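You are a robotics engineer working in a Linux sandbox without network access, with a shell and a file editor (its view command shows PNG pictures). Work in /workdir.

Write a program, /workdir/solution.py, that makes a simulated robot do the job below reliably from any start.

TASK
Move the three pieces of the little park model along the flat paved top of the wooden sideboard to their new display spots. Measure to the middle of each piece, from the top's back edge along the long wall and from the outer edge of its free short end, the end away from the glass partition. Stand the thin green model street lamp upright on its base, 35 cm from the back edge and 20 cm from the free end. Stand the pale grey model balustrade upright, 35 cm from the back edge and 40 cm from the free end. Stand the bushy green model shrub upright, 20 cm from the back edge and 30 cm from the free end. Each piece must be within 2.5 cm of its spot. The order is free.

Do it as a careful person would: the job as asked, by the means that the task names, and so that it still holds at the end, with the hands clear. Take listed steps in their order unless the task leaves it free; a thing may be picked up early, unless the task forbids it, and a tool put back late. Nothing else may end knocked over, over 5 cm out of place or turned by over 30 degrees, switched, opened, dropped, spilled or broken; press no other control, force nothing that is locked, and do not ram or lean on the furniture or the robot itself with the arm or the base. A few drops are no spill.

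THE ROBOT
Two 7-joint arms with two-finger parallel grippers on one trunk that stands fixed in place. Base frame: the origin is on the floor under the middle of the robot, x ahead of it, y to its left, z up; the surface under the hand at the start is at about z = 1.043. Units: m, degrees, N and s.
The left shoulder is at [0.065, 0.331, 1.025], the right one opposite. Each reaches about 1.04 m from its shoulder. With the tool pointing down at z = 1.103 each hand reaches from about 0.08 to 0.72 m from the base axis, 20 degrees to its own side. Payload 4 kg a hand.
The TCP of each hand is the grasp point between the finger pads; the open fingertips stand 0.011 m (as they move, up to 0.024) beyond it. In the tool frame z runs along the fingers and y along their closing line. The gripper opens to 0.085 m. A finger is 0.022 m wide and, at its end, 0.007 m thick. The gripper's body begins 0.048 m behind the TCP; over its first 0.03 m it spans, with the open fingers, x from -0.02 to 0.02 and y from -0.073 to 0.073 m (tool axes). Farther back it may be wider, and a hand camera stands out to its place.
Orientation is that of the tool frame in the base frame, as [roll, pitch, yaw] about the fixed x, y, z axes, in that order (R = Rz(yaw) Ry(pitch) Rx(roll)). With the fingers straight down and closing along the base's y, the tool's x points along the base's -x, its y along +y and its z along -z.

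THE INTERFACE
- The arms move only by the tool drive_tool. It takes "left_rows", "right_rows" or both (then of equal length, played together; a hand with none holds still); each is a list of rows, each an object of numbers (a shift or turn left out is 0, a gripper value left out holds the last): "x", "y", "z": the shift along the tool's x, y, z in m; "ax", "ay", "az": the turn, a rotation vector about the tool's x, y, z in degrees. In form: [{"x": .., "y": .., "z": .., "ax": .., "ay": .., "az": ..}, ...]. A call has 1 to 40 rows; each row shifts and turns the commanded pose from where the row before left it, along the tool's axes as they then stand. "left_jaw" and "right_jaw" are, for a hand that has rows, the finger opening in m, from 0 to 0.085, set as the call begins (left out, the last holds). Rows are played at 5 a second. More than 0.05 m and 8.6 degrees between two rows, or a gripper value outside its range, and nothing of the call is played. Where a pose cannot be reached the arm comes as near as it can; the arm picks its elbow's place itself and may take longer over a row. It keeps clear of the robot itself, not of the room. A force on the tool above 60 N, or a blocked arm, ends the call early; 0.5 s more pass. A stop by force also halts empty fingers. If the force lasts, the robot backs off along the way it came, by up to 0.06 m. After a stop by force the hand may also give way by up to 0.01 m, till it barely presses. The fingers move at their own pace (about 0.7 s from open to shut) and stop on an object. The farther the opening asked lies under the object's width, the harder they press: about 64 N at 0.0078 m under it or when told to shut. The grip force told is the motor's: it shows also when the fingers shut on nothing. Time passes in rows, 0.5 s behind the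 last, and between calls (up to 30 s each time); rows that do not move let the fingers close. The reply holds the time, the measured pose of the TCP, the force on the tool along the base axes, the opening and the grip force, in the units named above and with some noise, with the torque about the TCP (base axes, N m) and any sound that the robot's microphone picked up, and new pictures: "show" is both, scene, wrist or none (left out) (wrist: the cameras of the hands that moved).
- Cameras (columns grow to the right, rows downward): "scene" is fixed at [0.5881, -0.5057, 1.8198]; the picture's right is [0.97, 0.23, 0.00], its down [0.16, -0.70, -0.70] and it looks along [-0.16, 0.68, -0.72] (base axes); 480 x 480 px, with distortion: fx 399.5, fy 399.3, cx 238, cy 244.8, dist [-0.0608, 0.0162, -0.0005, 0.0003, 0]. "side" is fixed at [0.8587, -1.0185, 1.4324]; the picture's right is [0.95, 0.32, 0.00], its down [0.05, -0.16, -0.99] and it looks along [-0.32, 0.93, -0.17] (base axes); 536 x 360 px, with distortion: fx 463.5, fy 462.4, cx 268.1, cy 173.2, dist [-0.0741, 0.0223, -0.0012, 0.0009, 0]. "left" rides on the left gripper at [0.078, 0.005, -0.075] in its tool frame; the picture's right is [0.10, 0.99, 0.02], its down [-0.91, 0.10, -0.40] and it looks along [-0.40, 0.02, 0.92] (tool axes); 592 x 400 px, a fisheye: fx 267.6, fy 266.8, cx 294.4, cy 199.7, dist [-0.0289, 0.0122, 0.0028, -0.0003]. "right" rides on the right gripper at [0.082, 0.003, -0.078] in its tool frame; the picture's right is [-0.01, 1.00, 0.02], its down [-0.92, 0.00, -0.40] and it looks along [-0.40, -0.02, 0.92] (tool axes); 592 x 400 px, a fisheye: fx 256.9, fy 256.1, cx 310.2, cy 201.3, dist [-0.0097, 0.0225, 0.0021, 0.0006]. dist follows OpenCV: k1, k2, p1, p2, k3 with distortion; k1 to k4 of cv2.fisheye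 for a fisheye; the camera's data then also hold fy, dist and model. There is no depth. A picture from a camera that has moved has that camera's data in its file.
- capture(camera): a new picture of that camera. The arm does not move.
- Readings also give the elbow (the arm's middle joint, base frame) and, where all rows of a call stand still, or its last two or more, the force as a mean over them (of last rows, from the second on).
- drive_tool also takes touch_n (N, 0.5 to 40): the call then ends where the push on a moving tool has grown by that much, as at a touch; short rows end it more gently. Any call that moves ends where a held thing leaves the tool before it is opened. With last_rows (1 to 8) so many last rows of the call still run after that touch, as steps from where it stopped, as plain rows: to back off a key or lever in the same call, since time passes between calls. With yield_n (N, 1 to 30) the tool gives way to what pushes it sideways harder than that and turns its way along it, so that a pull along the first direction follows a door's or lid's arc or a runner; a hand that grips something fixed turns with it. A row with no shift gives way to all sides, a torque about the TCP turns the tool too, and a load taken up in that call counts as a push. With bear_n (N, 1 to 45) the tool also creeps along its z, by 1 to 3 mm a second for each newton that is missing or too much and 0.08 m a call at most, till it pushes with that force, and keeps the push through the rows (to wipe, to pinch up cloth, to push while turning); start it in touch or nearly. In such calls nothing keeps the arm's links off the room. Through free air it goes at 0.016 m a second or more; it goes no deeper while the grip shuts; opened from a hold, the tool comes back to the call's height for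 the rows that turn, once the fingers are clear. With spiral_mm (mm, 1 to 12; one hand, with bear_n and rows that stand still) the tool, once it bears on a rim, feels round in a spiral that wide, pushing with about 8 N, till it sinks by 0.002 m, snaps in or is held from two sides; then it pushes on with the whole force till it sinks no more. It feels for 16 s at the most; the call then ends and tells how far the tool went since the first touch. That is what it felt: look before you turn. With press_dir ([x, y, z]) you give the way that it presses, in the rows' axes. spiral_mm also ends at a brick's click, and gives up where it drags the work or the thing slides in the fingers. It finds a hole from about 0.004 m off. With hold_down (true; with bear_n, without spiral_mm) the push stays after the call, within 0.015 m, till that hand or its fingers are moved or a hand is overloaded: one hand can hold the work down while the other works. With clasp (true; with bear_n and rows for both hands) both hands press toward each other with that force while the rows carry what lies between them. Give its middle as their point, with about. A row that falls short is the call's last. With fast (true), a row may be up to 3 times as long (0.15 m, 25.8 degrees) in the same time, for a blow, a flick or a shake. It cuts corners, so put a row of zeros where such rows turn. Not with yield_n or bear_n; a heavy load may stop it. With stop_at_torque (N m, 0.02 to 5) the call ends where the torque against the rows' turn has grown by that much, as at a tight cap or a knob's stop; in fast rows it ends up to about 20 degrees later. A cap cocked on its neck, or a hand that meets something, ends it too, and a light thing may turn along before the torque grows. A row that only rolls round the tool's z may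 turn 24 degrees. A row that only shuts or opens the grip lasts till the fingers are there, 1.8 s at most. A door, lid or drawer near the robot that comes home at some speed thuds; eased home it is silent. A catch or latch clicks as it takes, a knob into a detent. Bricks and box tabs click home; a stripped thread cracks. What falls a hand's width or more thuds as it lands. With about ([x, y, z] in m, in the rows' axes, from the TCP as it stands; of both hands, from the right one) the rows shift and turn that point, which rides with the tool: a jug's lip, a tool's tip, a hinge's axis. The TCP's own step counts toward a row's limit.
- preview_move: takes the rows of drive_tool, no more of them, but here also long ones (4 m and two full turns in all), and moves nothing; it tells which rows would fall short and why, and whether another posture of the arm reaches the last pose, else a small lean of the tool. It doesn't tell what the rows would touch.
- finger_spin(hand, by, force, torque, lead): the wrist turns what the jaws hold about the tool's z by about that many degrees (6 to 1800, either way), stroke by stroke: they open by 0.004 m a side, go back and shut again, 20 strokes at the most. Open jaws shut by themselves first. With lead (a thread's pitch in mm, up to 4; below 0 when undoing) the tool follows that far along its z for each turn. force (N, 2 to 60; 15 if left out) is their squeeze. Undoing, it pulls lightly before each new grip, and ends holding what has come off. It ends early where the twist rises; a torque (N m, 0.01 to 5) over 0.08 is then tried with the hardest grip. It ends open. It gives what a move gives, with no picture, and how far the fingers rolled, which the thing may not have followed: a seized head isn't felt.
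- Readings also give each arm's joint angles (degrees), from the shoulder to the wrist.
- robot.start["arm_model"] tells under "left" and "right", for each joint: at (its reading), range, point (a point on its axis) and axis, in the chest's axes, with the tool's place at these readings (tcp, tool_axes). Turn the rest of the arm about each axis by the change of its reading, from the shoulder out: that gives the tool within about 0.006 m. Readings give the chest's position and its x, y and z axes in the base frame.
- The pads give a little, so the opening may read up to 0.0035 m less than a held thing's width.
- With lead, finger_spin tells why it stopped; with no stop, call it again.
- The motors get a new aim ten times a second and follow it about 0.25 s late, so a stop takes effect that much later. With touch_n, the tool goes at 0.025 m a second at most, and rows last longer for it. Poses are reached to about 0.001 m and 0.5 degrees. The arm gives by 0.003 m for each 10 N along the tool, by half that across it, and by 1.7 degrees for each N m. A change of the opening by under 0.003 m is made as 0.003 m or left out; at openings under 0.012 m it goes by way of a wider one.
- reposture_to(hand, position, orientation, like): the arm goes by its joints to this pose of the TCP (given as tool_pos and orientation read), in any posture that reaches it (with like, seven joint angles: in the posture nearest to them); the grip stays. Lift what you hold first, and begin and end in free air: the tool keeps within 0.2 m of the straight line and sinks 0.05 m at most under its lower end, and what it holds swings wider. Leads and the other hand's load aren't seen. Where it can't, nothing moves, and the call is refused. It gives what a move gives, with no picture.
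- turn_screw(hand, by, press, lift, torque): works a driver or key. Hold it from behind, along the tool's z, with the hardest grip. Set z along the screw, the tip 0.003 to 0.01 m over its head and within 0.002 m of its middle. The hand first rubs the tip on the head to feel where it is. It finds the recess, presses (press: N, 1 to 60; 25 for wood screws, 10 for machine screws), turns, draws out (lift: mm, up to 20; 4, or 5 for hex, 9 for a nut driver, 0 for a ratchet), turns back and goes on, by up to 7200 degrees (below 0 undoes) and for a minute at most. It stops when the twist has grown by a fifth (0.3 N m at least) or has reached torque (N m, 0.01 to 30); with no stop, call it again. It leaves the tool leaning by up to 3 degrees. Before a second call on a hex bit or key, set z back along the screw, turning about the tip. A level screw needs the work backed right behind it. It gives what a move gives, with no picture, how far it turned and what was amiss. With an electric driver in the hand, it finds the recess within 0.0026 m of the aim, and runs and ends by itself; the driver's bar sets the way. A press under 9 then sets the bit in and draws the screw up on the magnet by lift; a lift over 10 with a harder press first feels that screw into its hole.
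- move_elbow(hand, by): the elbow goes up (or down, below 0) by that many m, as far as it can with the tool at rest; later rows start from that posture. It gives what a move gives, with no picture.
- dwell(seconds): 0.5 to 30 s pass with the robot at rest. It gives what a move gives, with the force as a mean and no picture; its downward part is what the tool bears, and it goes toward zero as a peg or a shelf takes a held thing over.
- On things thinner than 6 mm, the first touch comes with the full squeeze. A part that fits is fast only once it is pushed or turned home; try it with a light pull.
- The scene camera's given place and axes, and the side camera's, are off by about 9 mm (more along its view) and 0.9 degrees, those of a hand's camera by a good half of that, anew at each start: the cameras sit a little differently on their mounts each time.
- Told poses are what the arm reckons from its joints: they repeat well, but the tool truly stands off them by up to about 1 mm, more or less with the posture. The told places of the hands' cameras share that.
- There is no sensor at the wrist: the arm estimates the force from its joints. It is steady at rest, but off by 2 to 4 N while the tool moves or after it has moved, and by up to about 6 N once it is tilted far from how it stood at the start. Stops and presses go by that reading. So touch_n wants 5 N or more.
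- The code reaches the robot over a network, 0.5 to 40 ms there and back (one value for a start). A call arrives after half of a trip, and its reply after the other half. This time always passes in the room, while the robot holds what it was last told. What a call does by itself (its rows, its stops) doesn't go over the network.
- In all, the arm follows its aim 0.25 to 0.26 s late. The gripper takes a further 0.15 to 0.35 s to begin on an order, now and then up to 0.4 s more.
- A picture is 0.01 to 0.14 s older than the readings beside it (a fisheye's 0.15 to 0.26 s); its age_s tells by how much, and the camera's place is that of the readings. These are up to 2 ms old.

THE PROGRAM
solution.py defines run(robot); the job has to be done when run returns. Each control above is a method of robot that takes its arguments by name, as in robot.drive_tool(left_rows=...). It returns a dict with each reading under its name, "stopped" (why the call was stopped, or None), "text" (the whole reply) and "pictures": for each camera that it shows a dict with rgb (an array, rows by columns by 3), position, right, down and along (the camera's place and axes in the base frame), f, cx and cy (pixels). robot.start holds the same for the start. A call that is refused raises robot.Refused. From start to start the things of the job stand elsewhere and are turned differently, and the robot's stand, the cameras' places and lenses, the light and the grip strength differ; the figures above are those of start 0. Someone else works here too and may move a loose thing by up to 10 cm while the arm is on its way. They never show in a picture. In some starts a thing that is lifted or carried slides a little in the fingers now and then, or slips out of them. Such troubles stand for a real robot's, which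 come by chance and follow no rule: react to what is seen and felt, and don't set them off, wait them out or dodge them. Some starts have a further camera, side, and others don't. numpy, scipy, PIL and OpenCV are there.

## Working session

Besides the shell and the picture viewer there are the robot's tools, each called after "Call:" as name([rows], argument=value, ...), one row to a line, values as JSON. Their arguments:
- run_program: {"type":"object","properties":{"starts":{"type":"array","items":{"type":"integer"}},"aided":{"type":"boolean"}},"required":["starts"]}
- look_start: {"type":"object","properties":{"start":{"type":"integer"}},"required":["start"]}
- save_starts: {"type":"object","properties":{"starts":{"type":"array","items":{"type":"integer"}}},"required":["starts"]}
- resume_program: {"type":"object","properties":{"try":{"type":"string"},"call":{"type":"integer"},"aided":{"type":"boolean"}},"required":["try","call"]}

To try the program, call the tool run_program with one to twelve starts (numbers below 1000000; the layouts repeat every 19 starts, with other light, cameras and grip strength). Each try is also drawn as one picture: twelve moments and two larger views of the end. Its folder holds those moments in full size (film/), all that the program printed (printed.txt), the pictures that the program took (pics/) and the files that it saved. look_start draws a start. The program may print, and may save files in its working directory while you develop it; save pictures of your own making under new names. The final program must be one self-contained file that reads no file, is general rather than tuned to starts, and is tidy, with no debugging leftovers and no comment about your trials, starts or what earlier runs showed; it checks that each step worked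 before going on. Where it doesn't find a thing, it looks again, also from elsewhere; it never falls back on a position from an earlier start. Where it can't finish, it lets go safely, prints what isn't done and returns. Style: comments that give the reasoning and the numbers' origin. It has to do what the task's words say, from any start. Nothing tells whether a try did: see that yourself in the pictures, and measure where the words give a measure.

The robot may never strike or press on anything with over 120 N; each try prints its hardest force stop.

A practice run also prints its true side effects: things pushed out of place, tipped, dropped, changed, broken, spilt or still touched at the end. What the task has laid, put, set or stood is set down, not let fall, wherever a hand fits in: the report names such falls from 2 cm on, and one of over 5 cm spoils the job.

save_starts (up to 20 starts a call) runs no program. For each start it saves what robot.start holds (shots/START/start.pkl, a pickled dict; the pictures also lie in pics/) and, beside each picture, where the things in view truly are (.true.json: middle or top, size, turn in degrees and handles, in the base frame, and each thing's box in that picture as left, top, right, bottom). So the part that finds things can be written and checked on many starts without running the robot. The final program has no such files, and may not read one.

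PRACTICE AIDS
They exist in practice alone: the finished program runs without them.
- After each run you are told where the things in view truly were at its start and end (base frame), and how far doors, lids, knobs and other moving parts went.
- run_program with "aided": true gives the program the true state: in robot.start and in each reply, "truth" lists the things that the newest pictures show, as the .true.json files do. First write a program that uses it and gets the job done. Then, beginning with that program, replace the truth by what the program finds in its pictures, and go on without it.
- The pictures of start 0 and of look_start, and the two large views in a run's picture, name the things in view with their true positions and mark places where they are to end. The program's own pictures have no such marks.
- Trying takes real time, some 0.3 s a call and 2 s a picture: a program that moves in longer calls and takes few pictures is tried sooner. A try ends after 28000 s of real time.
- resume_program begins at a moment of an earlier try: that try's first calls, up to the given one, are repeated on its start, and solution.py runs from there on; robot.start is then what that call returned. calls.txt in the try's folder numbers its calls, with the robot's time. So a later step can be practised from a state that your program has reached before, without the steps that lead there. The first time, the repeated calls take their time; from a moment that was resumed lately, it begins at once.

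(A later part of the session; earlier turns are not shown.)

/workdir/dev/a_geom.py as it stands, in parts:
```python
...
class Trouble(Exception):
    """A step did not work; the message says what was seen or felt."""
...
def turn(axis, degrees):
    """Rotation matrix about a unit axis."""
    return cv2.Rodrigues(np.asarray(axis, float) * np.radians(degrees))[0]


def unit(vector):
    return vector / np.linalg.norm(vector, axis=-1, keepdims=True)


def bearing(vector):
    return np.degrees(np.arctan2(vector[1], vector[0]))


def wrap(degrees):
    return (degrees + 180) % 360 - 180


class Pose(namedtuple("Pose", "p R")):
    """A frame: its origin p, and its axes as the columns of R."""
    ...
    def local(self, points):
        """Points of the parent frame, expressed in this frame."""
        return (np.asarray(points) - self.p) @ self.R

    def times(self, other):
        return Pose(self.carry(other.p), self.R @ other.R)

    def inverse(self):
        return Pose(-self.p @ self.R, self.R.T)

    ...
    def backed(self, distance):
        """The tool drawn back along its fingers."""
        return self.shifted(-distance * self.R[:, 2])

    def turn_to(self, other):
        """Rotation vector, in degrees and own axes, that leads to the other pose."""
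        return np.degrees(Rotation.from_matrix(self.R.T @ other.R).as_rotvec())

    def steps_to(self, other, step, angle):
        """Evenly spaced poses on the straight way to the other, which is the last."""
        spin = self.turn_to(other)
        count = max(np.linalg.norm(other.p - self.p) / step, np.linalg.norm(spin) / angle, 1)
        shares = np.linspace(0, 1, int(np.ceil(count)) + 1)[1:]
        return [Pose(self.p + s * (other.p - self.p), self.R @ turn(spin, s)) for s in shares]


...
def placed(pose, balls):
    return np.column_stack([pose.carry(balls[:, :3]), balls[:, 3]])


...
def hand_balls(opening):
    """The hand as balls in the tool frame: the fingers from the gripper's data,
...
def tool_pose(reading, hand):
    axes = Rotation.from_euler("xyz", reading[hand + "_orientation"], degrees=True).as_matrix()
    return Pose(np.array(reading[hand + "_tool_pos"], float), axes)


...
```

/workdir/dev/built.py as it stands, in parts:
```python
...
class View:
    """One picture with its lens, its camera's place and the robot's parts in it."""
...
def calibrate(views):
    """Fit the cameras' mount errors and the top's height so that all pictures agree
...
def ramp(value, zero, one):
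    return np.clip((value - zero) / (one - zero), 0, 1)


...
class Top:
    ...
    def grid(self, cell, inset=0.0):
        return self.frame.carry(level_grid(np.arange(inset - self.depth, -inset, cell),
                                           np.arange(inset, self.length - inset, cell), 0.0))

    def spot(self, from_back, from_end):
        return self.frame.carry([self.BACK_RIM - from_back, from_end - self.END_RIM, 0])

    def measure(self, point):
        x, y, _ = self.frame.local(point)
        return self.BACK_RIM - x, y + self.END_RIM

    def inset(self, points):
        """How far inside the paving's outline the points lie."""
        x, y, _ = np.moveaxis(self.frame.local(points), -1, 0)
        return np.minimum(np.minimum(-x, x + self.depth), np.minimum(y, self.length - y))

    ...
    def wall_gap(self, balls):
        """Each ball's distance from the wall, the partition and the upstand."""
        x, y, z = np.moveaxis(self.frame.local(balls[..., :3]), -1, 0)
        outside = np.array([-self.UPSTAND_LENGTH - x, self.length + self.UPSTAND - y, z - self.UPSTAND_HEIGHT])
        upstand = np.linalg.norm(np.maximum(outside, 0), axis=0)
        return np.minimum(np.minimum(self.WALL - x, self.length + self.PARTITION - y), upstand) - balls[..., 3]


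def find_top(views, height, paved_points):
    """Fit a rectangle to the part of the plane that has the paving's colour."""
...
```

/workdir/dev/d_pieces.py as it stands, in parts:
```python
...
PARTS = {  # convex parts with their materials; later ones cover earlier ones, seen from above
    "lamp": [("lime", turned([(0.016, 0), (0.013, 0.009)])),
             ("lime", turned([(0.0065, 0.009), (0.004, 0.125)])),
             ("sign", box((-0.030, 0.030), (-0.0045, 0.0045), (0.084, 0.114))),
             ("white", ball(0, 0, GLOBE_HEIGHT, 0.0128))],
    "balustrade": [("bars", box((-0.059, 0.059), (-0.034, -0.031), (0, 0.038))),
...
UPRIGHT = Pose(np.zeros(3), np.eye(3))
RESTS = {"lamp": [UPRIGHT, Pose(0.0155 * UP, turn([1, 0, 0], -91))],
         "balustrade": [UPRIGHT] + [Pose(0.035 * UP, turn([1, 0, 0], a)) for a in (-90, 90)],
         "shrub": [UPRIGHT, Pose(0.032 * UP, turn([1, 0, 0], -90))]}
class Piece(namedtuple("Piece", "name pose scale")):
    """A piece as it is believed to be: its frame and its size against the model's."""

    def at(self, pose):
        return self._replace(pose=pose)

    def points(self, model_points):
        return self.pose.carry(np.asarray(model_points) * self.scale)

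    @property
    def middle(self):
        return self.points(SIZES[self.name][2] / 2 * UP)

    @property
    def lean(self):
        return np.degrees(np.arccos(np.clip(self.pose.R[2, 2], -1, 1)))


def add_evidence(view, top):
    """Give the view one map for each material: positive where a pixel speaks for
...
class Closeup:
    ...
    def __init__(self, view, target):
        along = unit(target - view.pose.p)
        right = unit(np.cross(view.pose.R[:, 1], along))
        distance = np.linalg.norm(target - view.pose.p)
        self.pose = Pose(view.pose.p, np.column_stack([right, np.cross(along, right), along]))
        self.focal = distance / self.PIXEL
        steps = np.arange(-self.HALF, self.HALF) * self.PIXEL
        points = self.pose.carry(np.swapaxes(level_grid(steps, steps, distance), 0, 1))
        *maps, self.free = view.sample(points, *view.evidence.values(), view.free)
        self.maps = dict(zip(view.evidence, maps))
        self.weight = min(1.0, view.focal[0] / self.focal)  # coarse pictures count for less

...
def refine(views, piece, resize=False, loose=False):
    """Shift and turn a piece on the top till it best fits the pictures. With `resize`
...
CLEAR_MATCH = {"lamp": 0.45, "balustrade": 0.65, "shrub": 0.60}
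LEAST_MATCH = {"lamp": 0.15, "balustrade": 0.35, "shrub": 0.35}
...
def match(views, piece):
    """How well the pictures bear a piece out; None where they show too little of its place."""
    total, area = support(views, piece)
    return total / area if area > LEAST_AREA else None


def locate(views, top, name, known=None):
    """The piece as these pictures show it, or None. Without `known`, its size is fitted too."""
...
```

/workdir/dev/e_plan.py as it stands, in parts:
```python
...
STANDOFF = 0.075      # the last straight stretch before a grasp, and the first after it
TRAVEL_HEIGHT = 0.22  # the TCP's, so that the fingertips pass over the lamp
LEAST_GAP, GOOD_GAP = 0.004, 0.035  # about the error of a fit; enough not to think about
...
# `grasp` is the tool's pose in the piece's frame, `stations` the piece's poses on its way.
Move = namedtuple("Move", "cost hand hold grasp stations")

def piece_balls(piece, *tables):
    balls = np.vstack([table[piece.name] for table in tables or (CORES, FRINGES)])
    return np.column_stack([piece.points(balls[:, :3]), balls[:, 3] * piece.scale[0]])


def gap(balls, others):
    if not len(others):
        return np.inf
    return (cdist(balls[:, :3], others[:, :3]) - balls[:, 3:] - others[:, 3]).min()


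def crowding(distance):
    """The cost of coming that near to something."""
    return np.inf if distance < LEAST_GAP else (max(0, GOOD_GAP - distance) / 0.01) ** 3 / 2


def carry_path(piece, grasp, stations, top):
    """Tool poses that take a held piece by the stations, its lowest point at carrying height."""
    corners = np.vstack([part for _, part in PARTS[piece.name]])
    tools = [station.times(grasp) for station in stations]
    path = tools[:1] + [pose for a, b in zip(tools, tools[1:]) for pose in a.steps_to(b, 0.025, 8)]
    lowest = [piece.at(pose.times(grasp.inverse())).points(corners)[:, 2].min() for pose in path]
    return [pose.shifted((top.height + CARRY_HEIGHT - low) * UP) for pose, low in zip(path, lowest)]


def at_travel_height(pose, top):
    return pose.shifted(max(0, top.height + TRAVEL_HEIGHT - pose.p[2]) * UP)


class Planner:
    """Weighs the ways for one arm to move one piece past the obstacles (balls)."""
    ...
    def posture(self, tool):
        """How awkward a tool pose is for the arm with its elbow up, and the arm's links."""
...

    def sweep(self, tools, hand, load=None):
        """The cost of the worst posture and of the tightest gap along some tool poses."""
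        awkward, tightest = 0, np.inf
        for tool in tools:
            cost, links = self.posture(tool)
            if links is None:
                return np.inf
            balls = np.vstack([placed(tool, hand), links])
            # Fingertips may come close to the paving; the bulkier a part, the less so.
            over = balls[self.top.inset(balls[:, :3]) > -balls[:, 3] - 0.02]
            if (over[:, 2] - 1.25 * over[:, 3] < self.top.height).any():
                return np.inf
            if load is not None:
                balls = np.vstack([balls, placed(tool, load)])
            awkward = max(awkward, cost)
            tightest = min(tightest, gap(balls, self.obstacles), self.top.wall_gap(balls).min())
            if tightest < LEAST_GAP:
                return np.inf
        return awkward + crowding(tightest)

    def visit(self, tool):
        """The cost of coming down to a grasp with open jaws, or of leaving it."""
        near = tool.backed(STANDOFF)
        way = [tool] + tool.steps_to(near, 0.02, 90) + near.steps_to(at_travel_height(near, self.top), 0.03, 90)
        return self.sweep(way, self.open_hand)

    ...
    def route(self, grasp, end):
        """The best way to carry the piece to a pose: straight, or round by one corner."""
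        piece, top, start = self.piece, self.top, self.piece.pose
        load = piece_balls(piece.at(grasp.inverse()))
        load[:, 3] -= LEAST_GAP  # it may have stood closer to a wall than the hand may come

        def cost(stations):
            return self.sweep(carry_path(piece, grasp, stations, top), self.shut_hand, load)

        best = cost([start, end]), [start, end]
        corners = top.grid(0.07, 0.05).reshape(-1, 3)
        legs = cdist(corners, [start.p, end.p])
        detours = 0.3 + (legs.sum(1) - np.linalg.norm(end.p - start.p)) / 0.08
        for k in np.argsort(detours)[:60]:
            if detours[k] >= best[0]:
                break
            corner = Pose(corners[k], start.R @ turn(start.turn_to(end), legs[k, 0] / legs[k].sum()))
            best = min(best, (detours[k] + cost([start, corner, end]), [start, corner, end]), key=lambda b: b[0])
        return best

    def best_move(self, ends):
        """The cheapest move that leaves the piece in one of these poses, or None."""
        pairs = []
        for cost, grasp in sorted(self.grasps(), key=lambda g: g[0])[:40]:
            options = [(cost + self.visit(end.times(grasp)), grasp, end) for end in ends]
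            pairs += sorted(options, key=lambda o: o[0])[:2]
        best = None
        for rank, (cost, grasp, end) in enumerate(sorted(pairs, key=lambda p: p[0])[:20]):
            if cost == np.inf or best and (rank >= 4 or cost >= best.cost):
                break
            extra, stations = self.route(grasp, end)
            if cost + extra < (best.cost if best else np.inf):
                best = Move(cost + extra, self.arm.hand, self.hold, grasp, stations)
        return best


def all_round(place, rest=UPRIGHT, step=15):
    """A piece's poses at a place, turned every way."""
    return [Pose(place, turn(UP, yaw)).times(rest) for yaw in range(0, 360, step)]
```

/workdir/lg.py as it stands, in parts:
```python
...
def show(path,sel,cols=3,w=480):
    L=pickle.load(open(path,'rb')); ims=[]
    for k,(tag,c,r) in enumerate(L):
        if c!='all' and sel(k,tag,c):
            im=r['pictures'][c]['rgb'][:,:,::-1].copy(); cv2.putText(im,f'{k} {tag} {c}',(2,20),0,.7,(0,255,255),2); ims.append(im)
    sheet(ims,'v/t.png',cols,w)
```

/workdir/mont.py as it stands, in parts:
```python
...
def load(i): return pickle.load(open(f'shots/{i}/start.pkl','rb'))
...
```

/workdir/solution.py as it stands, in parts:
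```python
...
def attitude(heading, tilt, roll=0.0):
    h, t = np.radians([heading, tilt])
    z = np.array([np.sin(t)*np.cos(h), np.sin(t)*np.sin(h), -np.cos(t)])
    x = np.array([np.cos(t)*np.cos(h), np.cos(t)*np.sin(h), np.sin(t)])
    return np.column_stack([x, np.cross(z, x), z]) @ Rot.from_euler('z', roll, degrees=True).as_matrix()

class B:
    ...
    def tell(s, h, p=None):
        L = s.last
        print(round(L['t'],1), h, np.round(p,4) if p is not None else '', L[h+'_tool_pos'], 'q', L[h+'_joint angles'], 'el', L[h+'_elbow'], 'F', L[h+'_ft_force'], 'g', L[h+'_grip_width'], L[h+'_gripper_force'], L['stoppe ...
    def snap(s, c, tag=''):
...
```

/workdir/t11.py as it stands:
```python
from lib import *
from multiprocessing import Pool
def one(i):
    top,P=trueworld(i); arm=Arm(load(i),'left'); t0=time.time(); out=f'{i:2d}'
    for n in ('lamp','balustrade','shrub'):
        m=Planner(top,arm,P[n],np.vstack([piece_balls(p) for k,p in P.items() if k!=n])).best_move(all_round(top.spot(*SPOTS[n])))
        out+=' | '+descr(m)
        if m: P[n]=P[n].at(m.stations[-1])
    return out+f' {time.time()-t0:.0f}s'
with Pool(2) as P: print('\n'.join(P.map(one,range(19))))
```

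```bash
cd /workdir; python3 - <<'E'
p='dev/e_plan.py'; s=open(p).read()
s=s.replace('''def at_travel_height(pose, top):
    return pose.shifted(max(0, top.height + TRAVEL_HEIGHT - pose.p[2]) * UP)
''','''def hover_over(tool, arm, top):
    """The tool raised to travelling height, and drawn in as far as the arm needs for that."""
    raised = tool.shifted(max(0, top.height + TRAVEL_HEIGHT - tool.p[2]) * UP)
    wrist = raised.backed(arm.tool).p - arm.shoulder
    outward = wrist * (1, 1, 0)
    limit = np.sqrt(max(0, (arm.upper + arm.fore - 0.04) ** 2 - wrist[2] ** 2))
    return raised.shifted(-max(0, np.linalg.norm(outward) - limit) * unit(outward))
''')
s=s.replace('at_travel_height(near, self.top)','hover_over(near, self.arm, self.top)')
i=s.index('    def sweep('); j=s.index('    def visit(')
s=s[:i]+'''    def clearance(self, balls):
        return min(gap(balls, self.obstacles), self.top.wall_gap(balls).min())

    def sweep(self, tools, hand, load=None):
        """The cost of the postures and of the gaps along some tool poses."""
        # A load may have stood closer to something than it is allowed to come again.
        excused = 0 if load is None else max(0, 0.012 - self.clearance(placed(tools[0], load)))
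        awkward, crowded = [], []
        for tool in tools:
            cost, links = self.posture(tool)
            if links is None:
                return np.inf
            balls = np.vstack([placed(tool, hand), links])
            # Fingertips may come close to the paving; the bulkier a part, the less so.
            over = balls[self.top.inset(balls[:, :3]) > -balls[:, 3] - 0.02]
            if (over[:, 2] - 1.25 * over[:, 3] < self.top.height).any():
                return np.inf
            distance = self.clearance(balls)
            if load is not None:
                fading = ramp(np.linalg.norm(tool.p - tools[0].p), 0.08, 0.02)
                distance = min(distance, self.clearance(placed(tool, load)) + excused * fading)
            if distance < LEAST_GAP:
                return np.inf
            awkward.append(cost)
            crowded.append((max(0, GOOD_GAP - distance) / 0.01) ** 3)
        return max(awkward) + 0.25 * max(crowded) + 0.1 * sum(crowded)

'''+s[j:]
i=s.index('def crowding('); j=s.index('def carry_path(')
s=s[:i]+s[j:]
s=s.replace('''        load[:, 3] -= LEAST_GAP  # it may have stood closer to a wall than the hand may come
''','')
s=s.replace('''    if not len(others):
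        return np.inf
''','')
s=s.replace('''    corners = np.vstack([part for _, part in PARTS[piece.name]])
''','').replace("piece.at(pose.times(grasp.inverse())).points(corners)[:, 2].min()","piece.at(pose.times(grasp.inverse())).lowest")
s=s.replace('"cost hand hold grasp stations"','"cost hand piece hold grasp stations"').replace('self.arm.hand, self.hold','self.arm.hand, self.piece, self.hold')
open(p,'w').write(s)
p='dev/d_pieces.py'; s=open(p).read()
s=s.replace('''    @property
    def lean(''','''    @property
    def lowest(self):
        return min(self.points(corners)[:, 2].min() for _, corners in PARTS[self.name])

    @property
    def lean(''')
open(p,'w').write(s)
E
cat > dev/f_job.py <<'E'


# ---------------------------------------------------------------- the job

def lookout(x, y, z, heading, tilt):
    return Pose(np.array([x, y, z]), attitude(heading, tilt))


# All well above the pieces and close to the robot, so they are safe before the walls
# are known. The survey's headings and tilts differ so that the mount errors show.
PARKED = {"left": lookout(0.42, 0.33, 1.36, -10, 55), "right": lookout(0.38, -0.36, 1.36, 40, 62)}
SURVEY = [("right", lookout(0.42, -0.33, 1.36, 0, 50)), ("right", lookout(0.64, -0.20, 1.28, 0, 30)),
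          ("right", lookout(0.58, -0.02, 1.31, 55, 55)), ("left", lookout(0.42, 0.33, 1.36, 0, 50)),
          ("left", lookout(0.58, 0.05, 1.30, -35, 45)), ("left", lookout(0.58, 0.22, 1.31, 45, 45)),
          ("left", lookout(0.60, 0.38, 1.31, 5, 30))]
SEARCH = [("left", lookout(0.50, 0.36, 1.30, 0, 50)), ("left", lookout(0.45, 0.25, 1.29, 20, 25)),
          ("left", lookout(0.55, 0.02, 1.30, -20, 35)), ("right", lookout(0.52, -0.15, 1.30, 20, 45)),
          ("right", lookout(0.55, -0.28, 1.29, -10, 25))]

ON_SPOT = 0.015   # leaves a centimetre of the tolerance for the error of measuring
MOST_MOVES = 16   # three are needed; the rest is for pieces that slip or get moved


class Job:
    def __init__(self, robot):
        self.robot, self.reading = robot, robot.start
        self.arms = {hand: Arm(robot.start, hand) for hand in HANDS}
        self.active = "right"  # the hand that may be away from its parking place
        self.mounts, self.top, self.pieces = {}, None, {}
        self.lost = set(SPOTS)

    # ---- moving

    def pose(self, hand):
        return tool_pose(self.reading, hand)

    def drive(self, hand, way, speed=0.2, **options):
        """Go through the poses in straight lines; returns why it stopped early, or None."""
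        here, rows = self.pose(hand), []
        for target in way:
            for pose in here.steps_to(target, speed / 5, 8):  # 5 rows a second, of 8.6 degrees at most
                step = np.concatenate([here.local(pose.p), here.turn_to(pose)])
                rows.append(dict(zip(("x", "y", "z", "ax", "ay", "az"), step.tolist())))
                here = pose
        rows.append({})  # the arm lags and pictures are late: let it come to rest
        for first in range(0, len(rows), 40):
            self.reading = self.robot.drive_tool(**{hand + "_rows": rows[first:first + 40]}, **options)
            if self.reading["stopped"]:
                return self.reading["stopped"]
        return None

    def go(self, hand, way, speed=0.2, **options):
        """Drive, and make sure that the tool got there."""
        stopped = self.drive(hand, way, speed, **options)
        here = self.pose(hand)
        if stopped or np.linalg.norm(here.p - way[-1].p) > 0.008 or np.linalg.norm(here.turn_to(way[-1])) > 4:
            raise Trouble(f"the {hand} hand did not arrive: {stopped or 'it fell short'}")

    def reaches(self, hand, way):
        """Ask the robot whether the arm can follow these poses from where it is."""
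        poses = [self.pose(hand)] + way
        rows = [dict(zip(("x", "y", "z", "ax", "ay", "az"), np.concatenate([a.local(b.p), a.turn_to(b)]).tolist()))
                for a, b in zip(poses, poses[1:])]
        return "fall short" not in self.robot.preview_move(**{hand + "_rows": rows})["text"]

    def jaws(self, hand, opening):
        self.reading = self.robot.drive_tool(**{hand + "_rows": [{}], hand + "_jaw": float(np.clip(opening, 0, OPEN))})
        return self.reading[hand + "_grip_width"]

    def holding(self, hand):
        """The jaws are never told to shut fully, so a grip force means a thing in them."""
        return self.reading[hand + "_gripper_force"] > 8

    def unfold(self, hand):
        """Go by the joints to the parking place: elbow up, camera on top, joints mid-range."""
        pose = PARKED[hand]
        self.reading = self.robot.reposture_to(
            hand=hand, position=pose.p.tolist(), like=[50, -25, 25, 85, 25, 75, -20],
            orientation=Rotation.from_matrix(pose.R).as_euler("xyz", degrees=True).tolist())
        self.go(hand, [pose])

    def travel(self, hand, target, opening=OPEN):
        """Take an empty hand to a pose above the pieces, with the other one parked."""
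        if hand != self.active:
            self.travel(self.active, PARKED[self.active])
            self.active = hand
        if not self.reaches(hand, [target]):
            self.unfold(hand)
        self.go(hand, [target], **{hand + "_jaw": opening})

    # ---- seeing

    def snap(self, camera):
        picture = self.robot.capture(camera=camera)["pictures"][camera]
        balls = np.vstack([arm.balls(self.reading) for arm in self.arms.values()])
        return View(camera, picture, balls, self.mounts.get(camera, np.zeros(6)))

    def look(self):
        """Pictures of this moment from both hands and the scene camera."""
        return [view for view in map(self.snap, self.mounts) if add_evidence(view, self.top)]

    def survey(self):
        """Calibrate, and find the top and the pieces; if the top stays unclear, look from elsewhere."""
        views = []
        for lookouts in (SURVEY, SEARCH):
            for hand, pose in lookouts:
                self.travel(hand, pose)
                views.append(self.snap(hand))
            views.append(self.snap("scene"))
            try:
                self.mounts, height, paved_points = calibrate(views)
                self.top = find_top(views, height, paved_points)
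                break
            except Trouble:
                if lookouts is SEARCH:
                    raise
        self.find([view for view in views[-6:] if add_evidence(view, self.top)], SPOTS)

    def find(self, views, names):
        for name in list(names):
            piece = locate(views, self.top, name, self.pieces.get(name))
            if piece is None:
                self.lost.add(name)
            else:
                self.pieces[name] = piece
                self.lost.discard(name)

    def watch(self, *closely):
        """Look; measure the named pieces afresh, and any other that no longer fits its place."""
        views = self.look()
        fits = {name: match(views, piece) for name, piece in self.pieces.items()}
        doubtful = {name for name, fit in fits.items() if fit is not None and fit < CLEAR_MATCH[name]}
        self.find(views, sorted(doubtful | self.lost | set(closely)))

    def search(self):
        for hand, pose in SEARCH:
            if self.lost:
                self.travel(hand, pose)
                self.watch()

    # ---- deciding

    def offset(self, name):
        return np.linalg.norm((self.pieces[name].middle - self.top.spot(*SPOTS[name]))[:2])

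    def unplaced(self, limit):
        return [name for name, piece in self.pieces.items()
                if name not in self.lost and (piece.lean > 45 or self.offset(name) > limit)]

    def plan(self, piece, ends):
        """The best move of either hand that leaves the piece in one of these poses, or None."""
        moves = []
        for hand, idle in (HANDS, HANDS[::-1]):
            obstacles = [piece_balls(other) for other in self.pieces.values() if other.name != piece.name]
            obstacles.append(placed(PARKED[idle], hand_balls(OPEN)))
            moves.append(Planner(self.top, self.arms[hand], piece, np.vstack(obstacles)).best_move(ends))
        return min(filter(None, moves), key=lambda move: move.cost + 2 * (move.hand != self.active), default=None)

    def plan_home(self, piece):
        return self.plan(piece, all_round(self.top.spot(*SPOTS[piece.name])))

    def plan_halt(self, piece):
        """A move to open paving from where a new grasp can take the piece home, or None."""
        others = np.array([other.middle for other in self.pieces.values() if other.name != piece.name]).reshape(-1, 3)
        places = [place for place in self.top.grid(0.1, 0.12).reshape(-1, 3) if (cdist([place], others) > 0.17).all()]
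        lying = Pose((piece.pose.p - piece.middle) * (1, 1, 0) + (piece.pose.p[2] - self.top.height) * UP, piece.pose.R)
        for rest in [UPRIGHT] + [lying] * int(piece.lean > 45):
            for place in sorted(places, key=lambda place: np.linalg.norm(place - piece.middle))[:8]:
                ends = all_round(place, rest, 30)
                while move := self.plan(piece, ends):
                    if self.plan_home(piece.at(move.stations[-1])):
                        return move
                    ends = [end for end in ends if end is not move.stations[-1]]
        return None

    def choose(self, names):
        """The easiest move; the lamp is preferred, being the one most in the others' way."""
        moves = [move for move in (self.plan_home(self.pieces[name]) for name in names) if move]
        if moves:
            return min(moves, key=lambda move: move.cost - 8 * (move.piece.name == "lamp"))
        return next(filter(None, (self.plan_halt(self.pieces[name]) for name in names)), None)

    # ---- one move

    def confirm(self, move, before, limit):
        """Look again. Gives the piece's pose, if all still stands as the move was planned for."""
        self.watch(move.piece.name)
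        if move.piece.name in self.lost:
            raise Trouble(f"the {move.piece.name} is no longer seen")
        for name, old in before.items():
            new = self.pieces[name]
            if np.linalg.norm(new.middle - old.middle) > (limit if name == move.piece.name else 0.015):
                raise Trouble(f"the {name} is not where it was")
        seen = self.pieces[move.piece.name].pose
        # The lamp looks alike from front and back, so a half turn of it is no turn.
        twins = [seen.times(Pose(np.zeros(3), turn(UP, half))) for half in (0, 180 * (move.piece.name == "lamp"))]
        seen = min(twins, key=lambda pose: np.linalg.norm(move.piece.pose.turn_to(pose)))
        if np.linalg.norm(move.piece.pose.turn_to(seen)) > 12:
            raise Trouble(f"the {move.piece.name} is turned from how it was")
        return seen

    def grip(self, move):
        """Close on the piece with the hold's squeeze, and check the width of what is held."""
        hand, hold = move.hand, move.hold
        expected = hold.width * move.piece.scale[0]
        asked = expected - hold.squeeze
        width = self.jaws(hand, asked)
        if width - hold.squeeze < asked - 0.002:  # thinner than it looked
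            width = self.jaws(hand, max(width - hold.squeeze, 0.002))
        if not self.holding(hand) or abs(width - expected) > 0.005 + 0.1 * expected:
            raise Trouble(f"no proper grip on the {move.piece.name}: the jaws stand at {width * 1000:.0f} mm")

    def inspect(self, move):
        """The move with its grasp as the pictures now show it, if the piece has shifted in the hand."""
        tool = self.pose(move.hand)
        believed = move.piece.at(tool.times(move.grasp.inverse()))
        views = self.look()
        seen = refine(views, refine(views, believed, loose=True), loose=True)
        shifted = (np.linalg.norm(seen.middle - believed.middle) > 0.004
                   or np.linalg.norm(believed.pose.turn_to(seen.pose)[:2]) > 3)  # more than the fit's noise
        if shifted and (match(views, seen) or 0) > LEAST_MATCH[seen.name]:
            return move._replace(grasp=seen.pose.inverse().times(tool))
        return move

    def in_hand(self, move):
        return move.piece.at(self.pose(move.hand).times(move.grasp.inverse()))

    def carry(self, move):
        """Lift the piece and take it along its route, looking at it after each leg; set it down."""
        hand = move.hand
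        path = carry_path(move.piece, move.grasp, move.stations, self.top)
        legs = [path[:1]] + [path[k:k + 10] for k in range(1, len(path), 10)]
        try:
            for leg in legs:
                if leg is not legs[0] and self.in_hand(move).lowest < self.top.height + 0.007:
                    raise Trouble(f"the {move.piece.name} has slid in the fingers")
                self.go(hand, leg, 0.04 if leg is legs[0] else 0.13)
                if not self.holding(hand):
                    raise Trouble(f"the {move.piece.name} has left the fingers")
                move = self.inspect(move)
            self.level(move, move.stations[-1])
        finally:
            if self.holding(hand):
                self.lower(move)
            self.pieces[move.piece.name] = self.resting(self.in_hand(move))

    def level(self, move, end):
        """Make up for any shift in the hand, so that the piece hangs square over its place."""
        self.go(move.hand, [end.times(move.grasp).shifted(0.012 * UP)], 0.04)

    def resting(self, piece):
        """The nearest way of resting on the top for a piece that is let go."""
        rest = max(RESTS[piece.name], key=lambda rest: rest.R[2] @ piece.pose.R[2])
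        yaw = bearing(piece.pose.R[:, 0]) if rest is UPRIGHT else bearing(piece.pose.R[:, 2]) - bearing(rest.R[:, 2])
        return piece.at(Pose(np.append(piece.pose.p[:2], self.top.height), turn(UP, yaw)).times(rest))

    def lower(self, move):
        """Sink slowly till the top takes the piece. The force reading drifts by some
        newtons, so a touch that comes too high counts only if it comes again."""
        for _ in range(2):
            drop = self.in_hand(move).lowest - self.top.height
            touched = self.drive(move.hand, [self.pose(move.hand).shifted(-(drop + 0.006) * UP)], 0.008, touch_n=6)
            if not touched or self.in_hand(move).lowest < self.top.height + 0.003:
                break

    def withdraw(self, hand, distance):
        near = self.pose(hand).backed(distance)
        self.go(hand, [near], 0.06)
        self.go(hand, [hover_over(near, self.arms[hand], self.top)], 0.15)

    def perform(self, move):
        hand, name, before = move.hand, move.piece.name, dict(self.pieces)
        tool = move.piece.pose.times(move.grasp)
        self.travel(hand, hover_over(tool.backed(STANDOFF), self.arms[hand], self.top), move.hold.opening)
        self.confirm(move, before, 0.010)
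        way_out = 0.0
        try:
            self.go(hand, [tool.backed(STANDOFF)], 0.08)
            seen = self.confirm(move, before, 0.010)
            tool = Pose(seen.times(move.grasp).p, tool.R)
            way_out = STANDOFF
            self.go(hand, [tool.backed(STANDOFF), tool], 0.025, touch_n=9)
            self.confirm(move, dict(self.pieces), 0.007)
            try:
                self.grip(move)
                grasp = seen.inverse().times(self.pose(hand))
                self.carry(move._replace(grasp=grasp, stations=[seen] + move.stations[1:]))
            finally:
                self.jaws(hand, move.hold.opening)
        finally:
            self.withdraw(hand, way_out)
            self.watch(name)

    # ---- the whole

    def work(self):
        for hand in HANDS[::-1]:
            self.unfold(hand)
        self.survey()
        for _ in range(MOST_MOVES):
            try:
                self.search()
                if not self.unplaced(ON_SPOT):
                    self.travel(self.active, PARKED[self.active])
                    self.watch(*SPOTS)
                    self.search()
                    if not self.unplaced(ON_SPOT):
                        return
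                move = self.choose(self.unplaced(ON_SPOT))
                if move is None:
                    print("No safe grasp and route is found for what is left.")
                    return
                self.perform(move)
            except (Trouble, self.robot.Refused) as trouble:
                print(f"Planning anew: {trouble}")

    def report(self):
        for name in SPOTS:
            if name in self.lost:
                print(f"NOT DONE: the {name} is not found.")
                continue
            piece = self.pieces[name]
            from_back, from_end = self.top.measure(piece.middle)
            print(f"{'NOT DONE' if name in self.unplaced(TOLERANCE) else 'Done'}: the {name} "
                  f"{'lies' if piece.lean > 45 else 'stands'} {from_back * 100:.1f} cm from the back edge "
                  f"and {from_end * 100:.1f} cm from the free end.")


def run(robot):
    job = Job(robot)
    try:
        job.work()
        job.travel(job.active, PARKED[job.active])
    except (Trouble, robot.Refused) as trouble:
        print(f"Stopped: {trouble}")
    job.report()
E
cat > dev/z_debug.py <<'E'


# ---- development logging
import pickle as _pk, time as _tm
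_LOG=[]; _T={}; _F=open('dbg.txt','w')
_NM={'lamp':'model street lamp','balustrade':'model balustrade','shrub':'model shrub'}
def _p(*a): print(*a,file=_F,flush=True)
def _err(p):
    t=_T.get(_NM[p.name])
    if not t: return f"{p.middle.round(3)} l{p.lean:.0f}"
    return f"e{np.round((p.middle-t['centre'])*1e3).astype(int).tolist()} y{wrap(bearing(p.pose.R[:,0])-t['yaw']):.0f} l{p.lean:.0f}/{t['tilt']}"
def _wrap(name,after=None,before=None):
    f=getattr(Job,name)
    def g(self,*a,**k):
        if before: before(self,*a,**k)
        try: r=f(self,*a,**k)
        except Trouble as e:
            if name=='perform': _p('  TROUBLE',e)
            raise
        if after: after(self,r,*a,**k)
        return r
    setattr(Job,name,g)
def _snap(self,camera):
    r=self.robot.capture(camera=camera)
    for t in r.get('truth') or []: _T[t['name']]=t
    balls=np.vstack([arm.balls(self.reading) for arm in self.arms.values()])
    _LOG.append((camera,r['pictures'][camera],balls,dict(_T)))
    return View(camera,r['pictures'][camera],balls,self.mounts.get(camera,np.zeros(6)))
Job.snap=_snap
def _found(s,r,views,names): _p(f"  [{len(_LOG)}] t{s.reading['t']:.0f}",' | '.join(f"{n[:4]} LOST" if n in s.lost else f"{n[:4]} {_err(s.pieces[n])} q{match(views,s.pieces[n]) or 0:.2f}" for n in names))
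_wrap('find',_found)
def _perf(s,m):
    a,b=[x.times(m.grasp) for x in (m.stations[0],m.stations[-1])]
    _p(f"MOVE {m.piece.name} {m.hand} c{m.cost:.1f} t{np.degrees(np.arccos(-m.grasp.R[2,2])):.0f} rel{wrap(bearing(m.grasp.R[:,1])+90):.0f} h{wrap(bearing(a.R[:,1])+90):.0f}>{wrap(bearing(b.R[:,1])+90):.0f} n{len(m.stations)}")
_wrap('perform',None,_perf)
def _g(s,h): return f"w{s.reading[h+'_grip_width']} f{s.reading[h+'_gripper_force']}"
_wrap('grip',lambda s,r,m:_p('  grip',_g(s,m.hand),'q',np.round(s.reading[m.hand+'_joint angles']).astype(int).tolist()))
_wrap('inspect',lambda s,r,m:_p(f"  [{len(_LOG)}] hand {'SHIFT' if r is not m else ''}",_err(s.in_hand(r)),f"low{(s.in_hand(r).lowest-s.top.height)*1e3:.0f}",_g(s,m.hand)))
_wrap('lower',lambda s,r,m:_p(f"  lowered {(s.in_hand(m).lowest-s.top.height)*1e3:.1f}",bool(s.reading['stopped']),s.reading[m.hand+'_ft_force']))
_wrap('drive',lambda s,r,h,*a,**k:r and k.get('touch_n')!=6 and _p('  STOP',r,_g(s,h),[l for l in s.reading['text'].split('\n') if 'sound' in l or 'heard' in l]))
_wrap('unfold',lambda s,r,h:s.top and _p('  UNFOLD',h))
def _rep(s,r):
    _pk.dump(dict(log=_LOG,mounts=s.mounts,top=s.top and (tuple(s.top.frame),s.top.depth,s.top.length),scales={n:p.scale for n,p in s.pieces.items()}),open('log.pkl','wb'))
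    if _T:
        t=_T['sideboard top']; F=Pose(np.array(t['top']),turn(UP,t['yaw']+90))
        _p('FINAL',[(n[:4],round(float(np.linalg.norm(F.local(_T[_NM[n]]['centre'])[:2]-(.25-a,b-.28))*1e3)),_T[_NM[n]]['tilt']) for n,(a,b) in SPOTS.items()])
_wrap('report',_rep)
E
cat > mk.sh <<'E'
#!/bin/bash
# mk.sh [extra dev files]: builds solution.py
cd /workdir; cat dev/[a-h]_*.py "$@" > solution.py; python3 -m py_compile solution.py
E
chmod +x mk.sh; ./mk.sh dev/z_debug.py; OMP_NUM_THREADS=1 python3 t11.py | tail -1; python3 -V; df -h /workdir | tail -1
```

```text
18 | l c2.8 t35 rel30 h-23>-45 n3 | l c0.7 t20 rel80 h11>-25 n2 | l c21.6 t60 rel-80 h75>-80 n3 3s
Python 3.13.15
/dev/vda        252G  1.8G   80G   3% /
```

Call:
run_program(starts=[1,18], aided=true)

```text
start 1: the program ran to its end; ended at 208 s after 198 calls; force stops 0; side effects: none; picture: runs/008_start1/film.png
truly, at the start (base frame, m): model street lamp middle [0.52, 0.267, 1.117], turned -64.0 degrees; sideboard top top [0.657, -0.054, 1.044], turned -88.0 degrees; model balustrade middle [0.606, 0.536, 1.087], turned -59.0 degrees; model shrub middle [0.843, 0.5, 1.08], turned -123.0 degrees; rolling pin middle [0.486, 0.709, 1.105], turned 2.0 degrees
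truly, at the end (base frame, m): model street lamp middle [0.561, -0.137, 1.117], turned -74.0 degrees; sideboard top top [0.657, -0.054, 1.044], turned -88.0 degrees; model balustrade middle [0.553, 0.061, 1.087], turned -120.0 degrees; model shrub middle [0.708, -0.032, 1.08], turned -135.0 degrees
Planning anew: the left hand did not arrive: stopped in row 5 (left hand): the held thing left the tool; the commanded pose is now the measured one
Done: the lamp stands 35.1 cm from the back edge and 20.0 cm from the free end.
Done: the balustrade stands 35.2 cm from the back edge and 39.7 cm from the free end.
Done: the shrub stands 20.0 cm from the back edge and 30.0 cm from the free end.

start 18: the program ran to its end; ended at 237 s after 231 calls; force stops 0; side effects: none; picture: runs/008_start18/film.png
truly, at the start (base frame, m): model street lamp middle [0.595, 0.438, 1.118], turned -53.0 degrees; sideboard top top [0.668, -0.086, 1.046], turned -93.0 degrees; model balustrade middle [0.619, 0.203, 1.09], turned -69.0 degrees; model shrub middle [0.791, 0.548, 1.079], turned 155.0 degrees
truly, at the end (base frame, m): model street lamp middle [0.565, -0.162, 1.118], turned -75.0 degrees; sideboard top top [0.668, -0.086, 1.046], turned -93.0 degrees; model balustrade middle [0.578, 0.037, 1.09], turned -105.0 degrees; model shrub middle [0.722, -0.069, 1.079], turned -2.0 degrees
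Planning anew: the shrub is no longer seen
Planning anew: the shrub is no longer seen
Planning anew: the shrub is no longer seen
Planning anew: the shrub is no longer seen
Planning anew: the shrub is no longer seen
Done: the lamp stands 35.0 cm from the back edge and 19.8 cm from the free end.
Done: the balustrade stands 34.9 cm from the back edge and 39.7 cm from the free end.
Done: the shrub stands 19.8 cm from the back edge and 30.1 cm from the free end.
```

```bash
cd /workdir; for d in runs/008*; do echo $d; cut -c1-170 $d/dbg.txt; done
```

```text
runs/008_start1
  [8] t34 lamp e[0, -1, -1] y-179 l0/0 q0.59 | balu e[-1, 0, 1] y-0 l0/0 q0.78 | shru e[-1, -1, -1] y1 l0/0 q0.67
MOVE lamp left c1.5 t35 rel-150 h-33>-45 n2
  [11] t56 lamp e[-1, -1, -1] y179 l0/0 q0.56 | shru e[-2, 0, -1] y-0 l0/0 q0.60
  [14] t59 lamp e[-1, -1, -1] y180 l0/0 q0.55 | shru e[-1, 0, -1] y-1 l0/0 q0.59
  [17] t66 lamp e[-1, -1, -1] y-180 l0/0 q0.31 | shru e[-2, 0, -1] y1 l0/0 q0.56
  grip w0.0223 f18.1 q [5, -1, 11, 93, -24, 62, 46]
  [20] hand  e[0, 1, -1] y180 l0/1 low17 w0.0223 f18.5
  [23] hand  e[0, 0, -1] y179 l0/1 low18 w0.0223 f18.7
  [26] hand  e[0, 0, -1] y179 l0/1 low19 w0.0223 f18.5
  lowered -0.3 True [0.3, 1.6, -1.5]
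  [29] t86 lamp e[0, 0, -1] y179 l0/0 q0.66
MOVE shrub left c6.7 t45 rel110 h-12>-25 n2
  [32] t95 shru e[-1, -1, -1] y1 l0/0 q0.61
  [35] t98 shru e[-2, 0, -1] y-0 l0/0 q0.63
  [38] t102 shru e[-1, 0, -1] y-1 l0/0 q0.67
  grip w0.059 f18.2 q [-19, 43, 4, 48, -33, 53, 45]
  [41] hand  e[-5, 1, -1] y1 l0/1 low14 w0.059 f17.5
  [44] hand SHIFT e[-1, -1, -1] y-1 l0/0 low18 w0.059 f17.6
  [47] hand  e[-1, -1, 0] y-1 l1/0 low17 w0.059 f16.9
  [50] hand  e[-1, -1, 0] y-1 l0/1 low19 w0.059 f17.3
  lowered 0.3 True [-0.8, -0.2, -0.4]
  [53] t123 shru e[0, -1, -1] y0 l0/0 q0.70
MOVE balustrade left c12.4 t40 rel130 h71>-20 n2
  [56] t129 balu e[-1, 0, 1] y-1 l0/0 q0.87
  [59] t131 balu e[-1, 0, 1] y0 l0/0 q0.90
  [62] t135 balu e[0, 1, 1] y-1 l0/0 q0.73
  grip w0.0263 f18.8 q [26, 26, 52, 83, 13, 54, -58]
  [65] hand  e[-1, -1, 1] y0 l0/0 low18 w0.0263 f18.7
  STOP stopped in row 5 (left hand): the held thing left the tool; the commanded pose is now the measured one w0.0191 f0.0 []
  [68] t145 balu e[-1, -1, 1] y0 l0/0 q0.91
  TROUBLE the left hand did not arrive: stopped in row 5 (left hand): the held thing left the tool; the commanded pose is now the measured one
MOVE balustrade left c0.2 t20 rel90 h21>-30 n2
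  [71] t151 balu e[-1, -1, 1] y-0 l0/0 q0.68
  [74] t153 balu e[0, -1, 1] y0 l0/0 q0.76
  [77] t158 balu e[0, -3, 1] y-0 l0/0 q0.53
  grip w0.0266 f20.7 q [-1, 22, 27, 73, -12, 67, 6]
  [80] hand SHIFT e[1, -2, 1] y1 l4/0 low15 w0.0266 f21.0
  [83] hand  e[0, -2, 1] y1 l4/0 low17 w0.0266 f20.9
  [86] hand SHIFT e[3, -10, 3] y-1 l15/0 low-9 w0.0274 f22.1
  lowered 9.7 True [-1.0, -1.8, -0.2]
  [89] t179 balu e[0, -1, 1] y0 l0/0 q0.91
MOVE balustrade left c0.2 t20 rel90 h-31>-30 n2
  [92] t184 balu e[0, -2, 1] y-0 l0/0 q0.94
  [95] t186 balu e[0, -1, 1] y-0 l0/0 q0.92
  [98] t191 balu e[0, -3, 1] y-0 l0/0 q0.85
  grip w0.0266 f21.0 q [25, 19, 6, 76, -6, 66, 12]
  [101] hand  e[1, 1, 1] y-0 l0/0 low18 w0.0266 f20.8
  [104] hand  e[1, 1, 0] y-0 l0/0 low17 w0.0266 f20.9
  lowered 0.1 True [-1.0, 0.1, -3.1]
  [107] t204 balu e[0, -1, 1] y-0 l0/0 q0.94
  [110] t206 balu e[0, -1, 1] y-0 l0/0 q0.76 | lamp e[-1, -1, -1] y-179 l0/0 q0.55 | shru e[0, -1, -1] y-0 l0/0 q0.70
FINAL [('lamp', 1, 0), ('balu', 1, 0), ('shru', 2, 0)]
runs/008_start18
  [8] t34 lamp e[-2, 1, 0] y179 l0/0 q0.70 | balu e[-2, 2, 0] y1 l0/0 q0.84 | shru e[-2, 5, 0] y-1 l0/0 q0.76
MOVE lamp left c2.8 t35 rel-150 h-24>-45 n3
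  [11] t56 lamp e[-3, 3, 0] y-179 l0/0 q0.59
  [14] t57 lamp e[-3, 2, 0] y180 l0/0 q0.62
  [17] t62 balu e[-2, 0, 0] y0 l0/0 q0.64 | lamp e[-2, 2, 0] y-179 l0/0 q0.36
  grip w0.0231 f18.9 q [-29, 14, -3, 76, -27, 69, 56]
  [20] hand  e[-2, 3, -1] y180 l0/1 low17 w0.0231 f17.8
  [23] hand  e[-2, 3, -1] y-180 l0/1 low17 w0.0231 f18.3
  [26] hand  e[-1, 3, -1] y180 l0/0 low18 w0.0231 f18.1
  [29] hand  e[0, 4, -2] y-180 l0/1 low17 w0.0231 f18.1
  lowered -0.3 True [2.3, -1.2, 1.3]
  [32] t86 lamp e[0, 2, 0] y-180 l0/0 q0.70
MOVE balustrade left c0.7 t20 rel80 h11>-25 n2
  [35] t92 balu e[-2, 2, 0] y1 l0/0 q0.91
  [38] t94 balu e[-2, 2, 0] y0 l0/0 q0.90
  [41] t98 balu e[-2, 0, 0] y-0 l0/0 q0.79
  grip w0.0255 f17.8 q [2, 20, -17, 75, 16, 69, -32]
  [44] hand  e[-3, 3, 1] y0 l0/0 low18 w0.0255 f17.9
  [47] hand  e[-1, 4, 0] y-0 l0/0 low18 w0.0255 f17.8
  lowered 0.0 True [1.6, -0.2, 1.8]
  [50] t113 balu e[-1, 1, 0] y1 l0/0 q0.94 | lamp e[0, 0, 0] y175 l0/0 q0.43
MOVE shrub left c21.4 t60 rel-80 h74>-80 n3
  [53] t120 shru e[-3, 3, 0] y-1 l0/0 q0.64
  [56] t123 shru e[-2, 1, 0] y0 l0/0 q0.65
  [59] t128 shru LOST
  [62] t133 shru e[-2, 3, 0] y-1 l0/0 q0.63
  TROUBLE the shrub is no longer seen
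MOVE shrub left c18.3 t60 rel-80 h74>-80 n3
  [65] t136 shru e[-2, 3, 0] y-0 l0/0 q0.65
  [68] t139 shru e[-2, 0, 0] y-1 l0/0 q0.62
  [71] t143 shru LOST
  [74] t149 shru e[-1, 2, 0] y-1 l0/0 q0.65
  TROUBLE the shrub is no longer seen
MOVE shrub left c17.2 t60 rel-80 h74>-80 n3
  [77] t152 shru e[-2, 2, 0] y-1 l0/0 q0.64
  [80] t155 shru e[-2, 1, 0] y1 l0/0 q0.62
  [83] t159 shru LOST
  [86] t165 shru e[-2, 4, 0] y0 l0/0 q0.62
  TROUBLE the shrub is no longer seen
MOVE shrub left c20.0 t60 rel-80 h75>-80 n3
  [89] t168 shru e[-2, 2, 0] y-1 l0/0 q0.64
  [92] t171 shru e[-1, 0, 0] y-0 l0/0 q0.65
  [95] t176 shru LOST
  [98] t181 shru e[-2, 4, 0] y0 l0/0 q0.63
  TROUBLE the shrub is no longer seen
MOVE shrub left c19.5 t60 rel-80 h75>-80 n3
  [101] t184 shru e[-2, 3, 0] y-0 l0/0 q0.64
  [104] t187 shru e[-2, 2, 0] y-1 l0/0 q0.63
  [107] t192 shru LOST
  [110] t197 shru e[-2, 3, 0] y-0 l0/0 q0.64
  TROUBLE the shrub is no longer seen
MOVE shrub left c18.4 t60 rel-80 h75>-80 n3
  [113] t200 shru e[-2, 2, 0] y-1 l0/0 q0.65
  [116] t203 shru e[-1, 1, 0] y-0 l0/0 q0.64
  [119] t208 shru e[-2, 2, 0] y-0 l0/0 q0.37
  grip w0.0615 f18.2 q [6, 56, 9, 36, 51, 77, -84]
  [122] hand SHIFT e[-1, 3, -5] y-0 l3/0 low12 w0.0615 f17.7
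  [125] hand SHIFT e[-1, 2, -2] y-0 l3/0 low16 w0.0615 f17.8
  [128] hand  e[0, 3, -3] y-0 l3/0 low15 w0.0615 f17.6
  [131] hand SHIFT e[1, 2, -4] y1 l3/0 low15 w0.0615 f17.9
  lowered -2.2 True [1.5, -2.0, 2.7]
  [134] t231 shru e[1, 1, 0] y1 l0/0 q0.65
  [137] t234 balu e[0, 0, 0] y0 l0/0 q0.79 | lamp e[1, 1, 0] y-179 l0/0 q0.55 | shru e[1, 2, 0] y1 l0/0 q0.59
FINAL [('lamp', 2, 0), ('balu', 4, 0), ('shru', 3, 0)]
```

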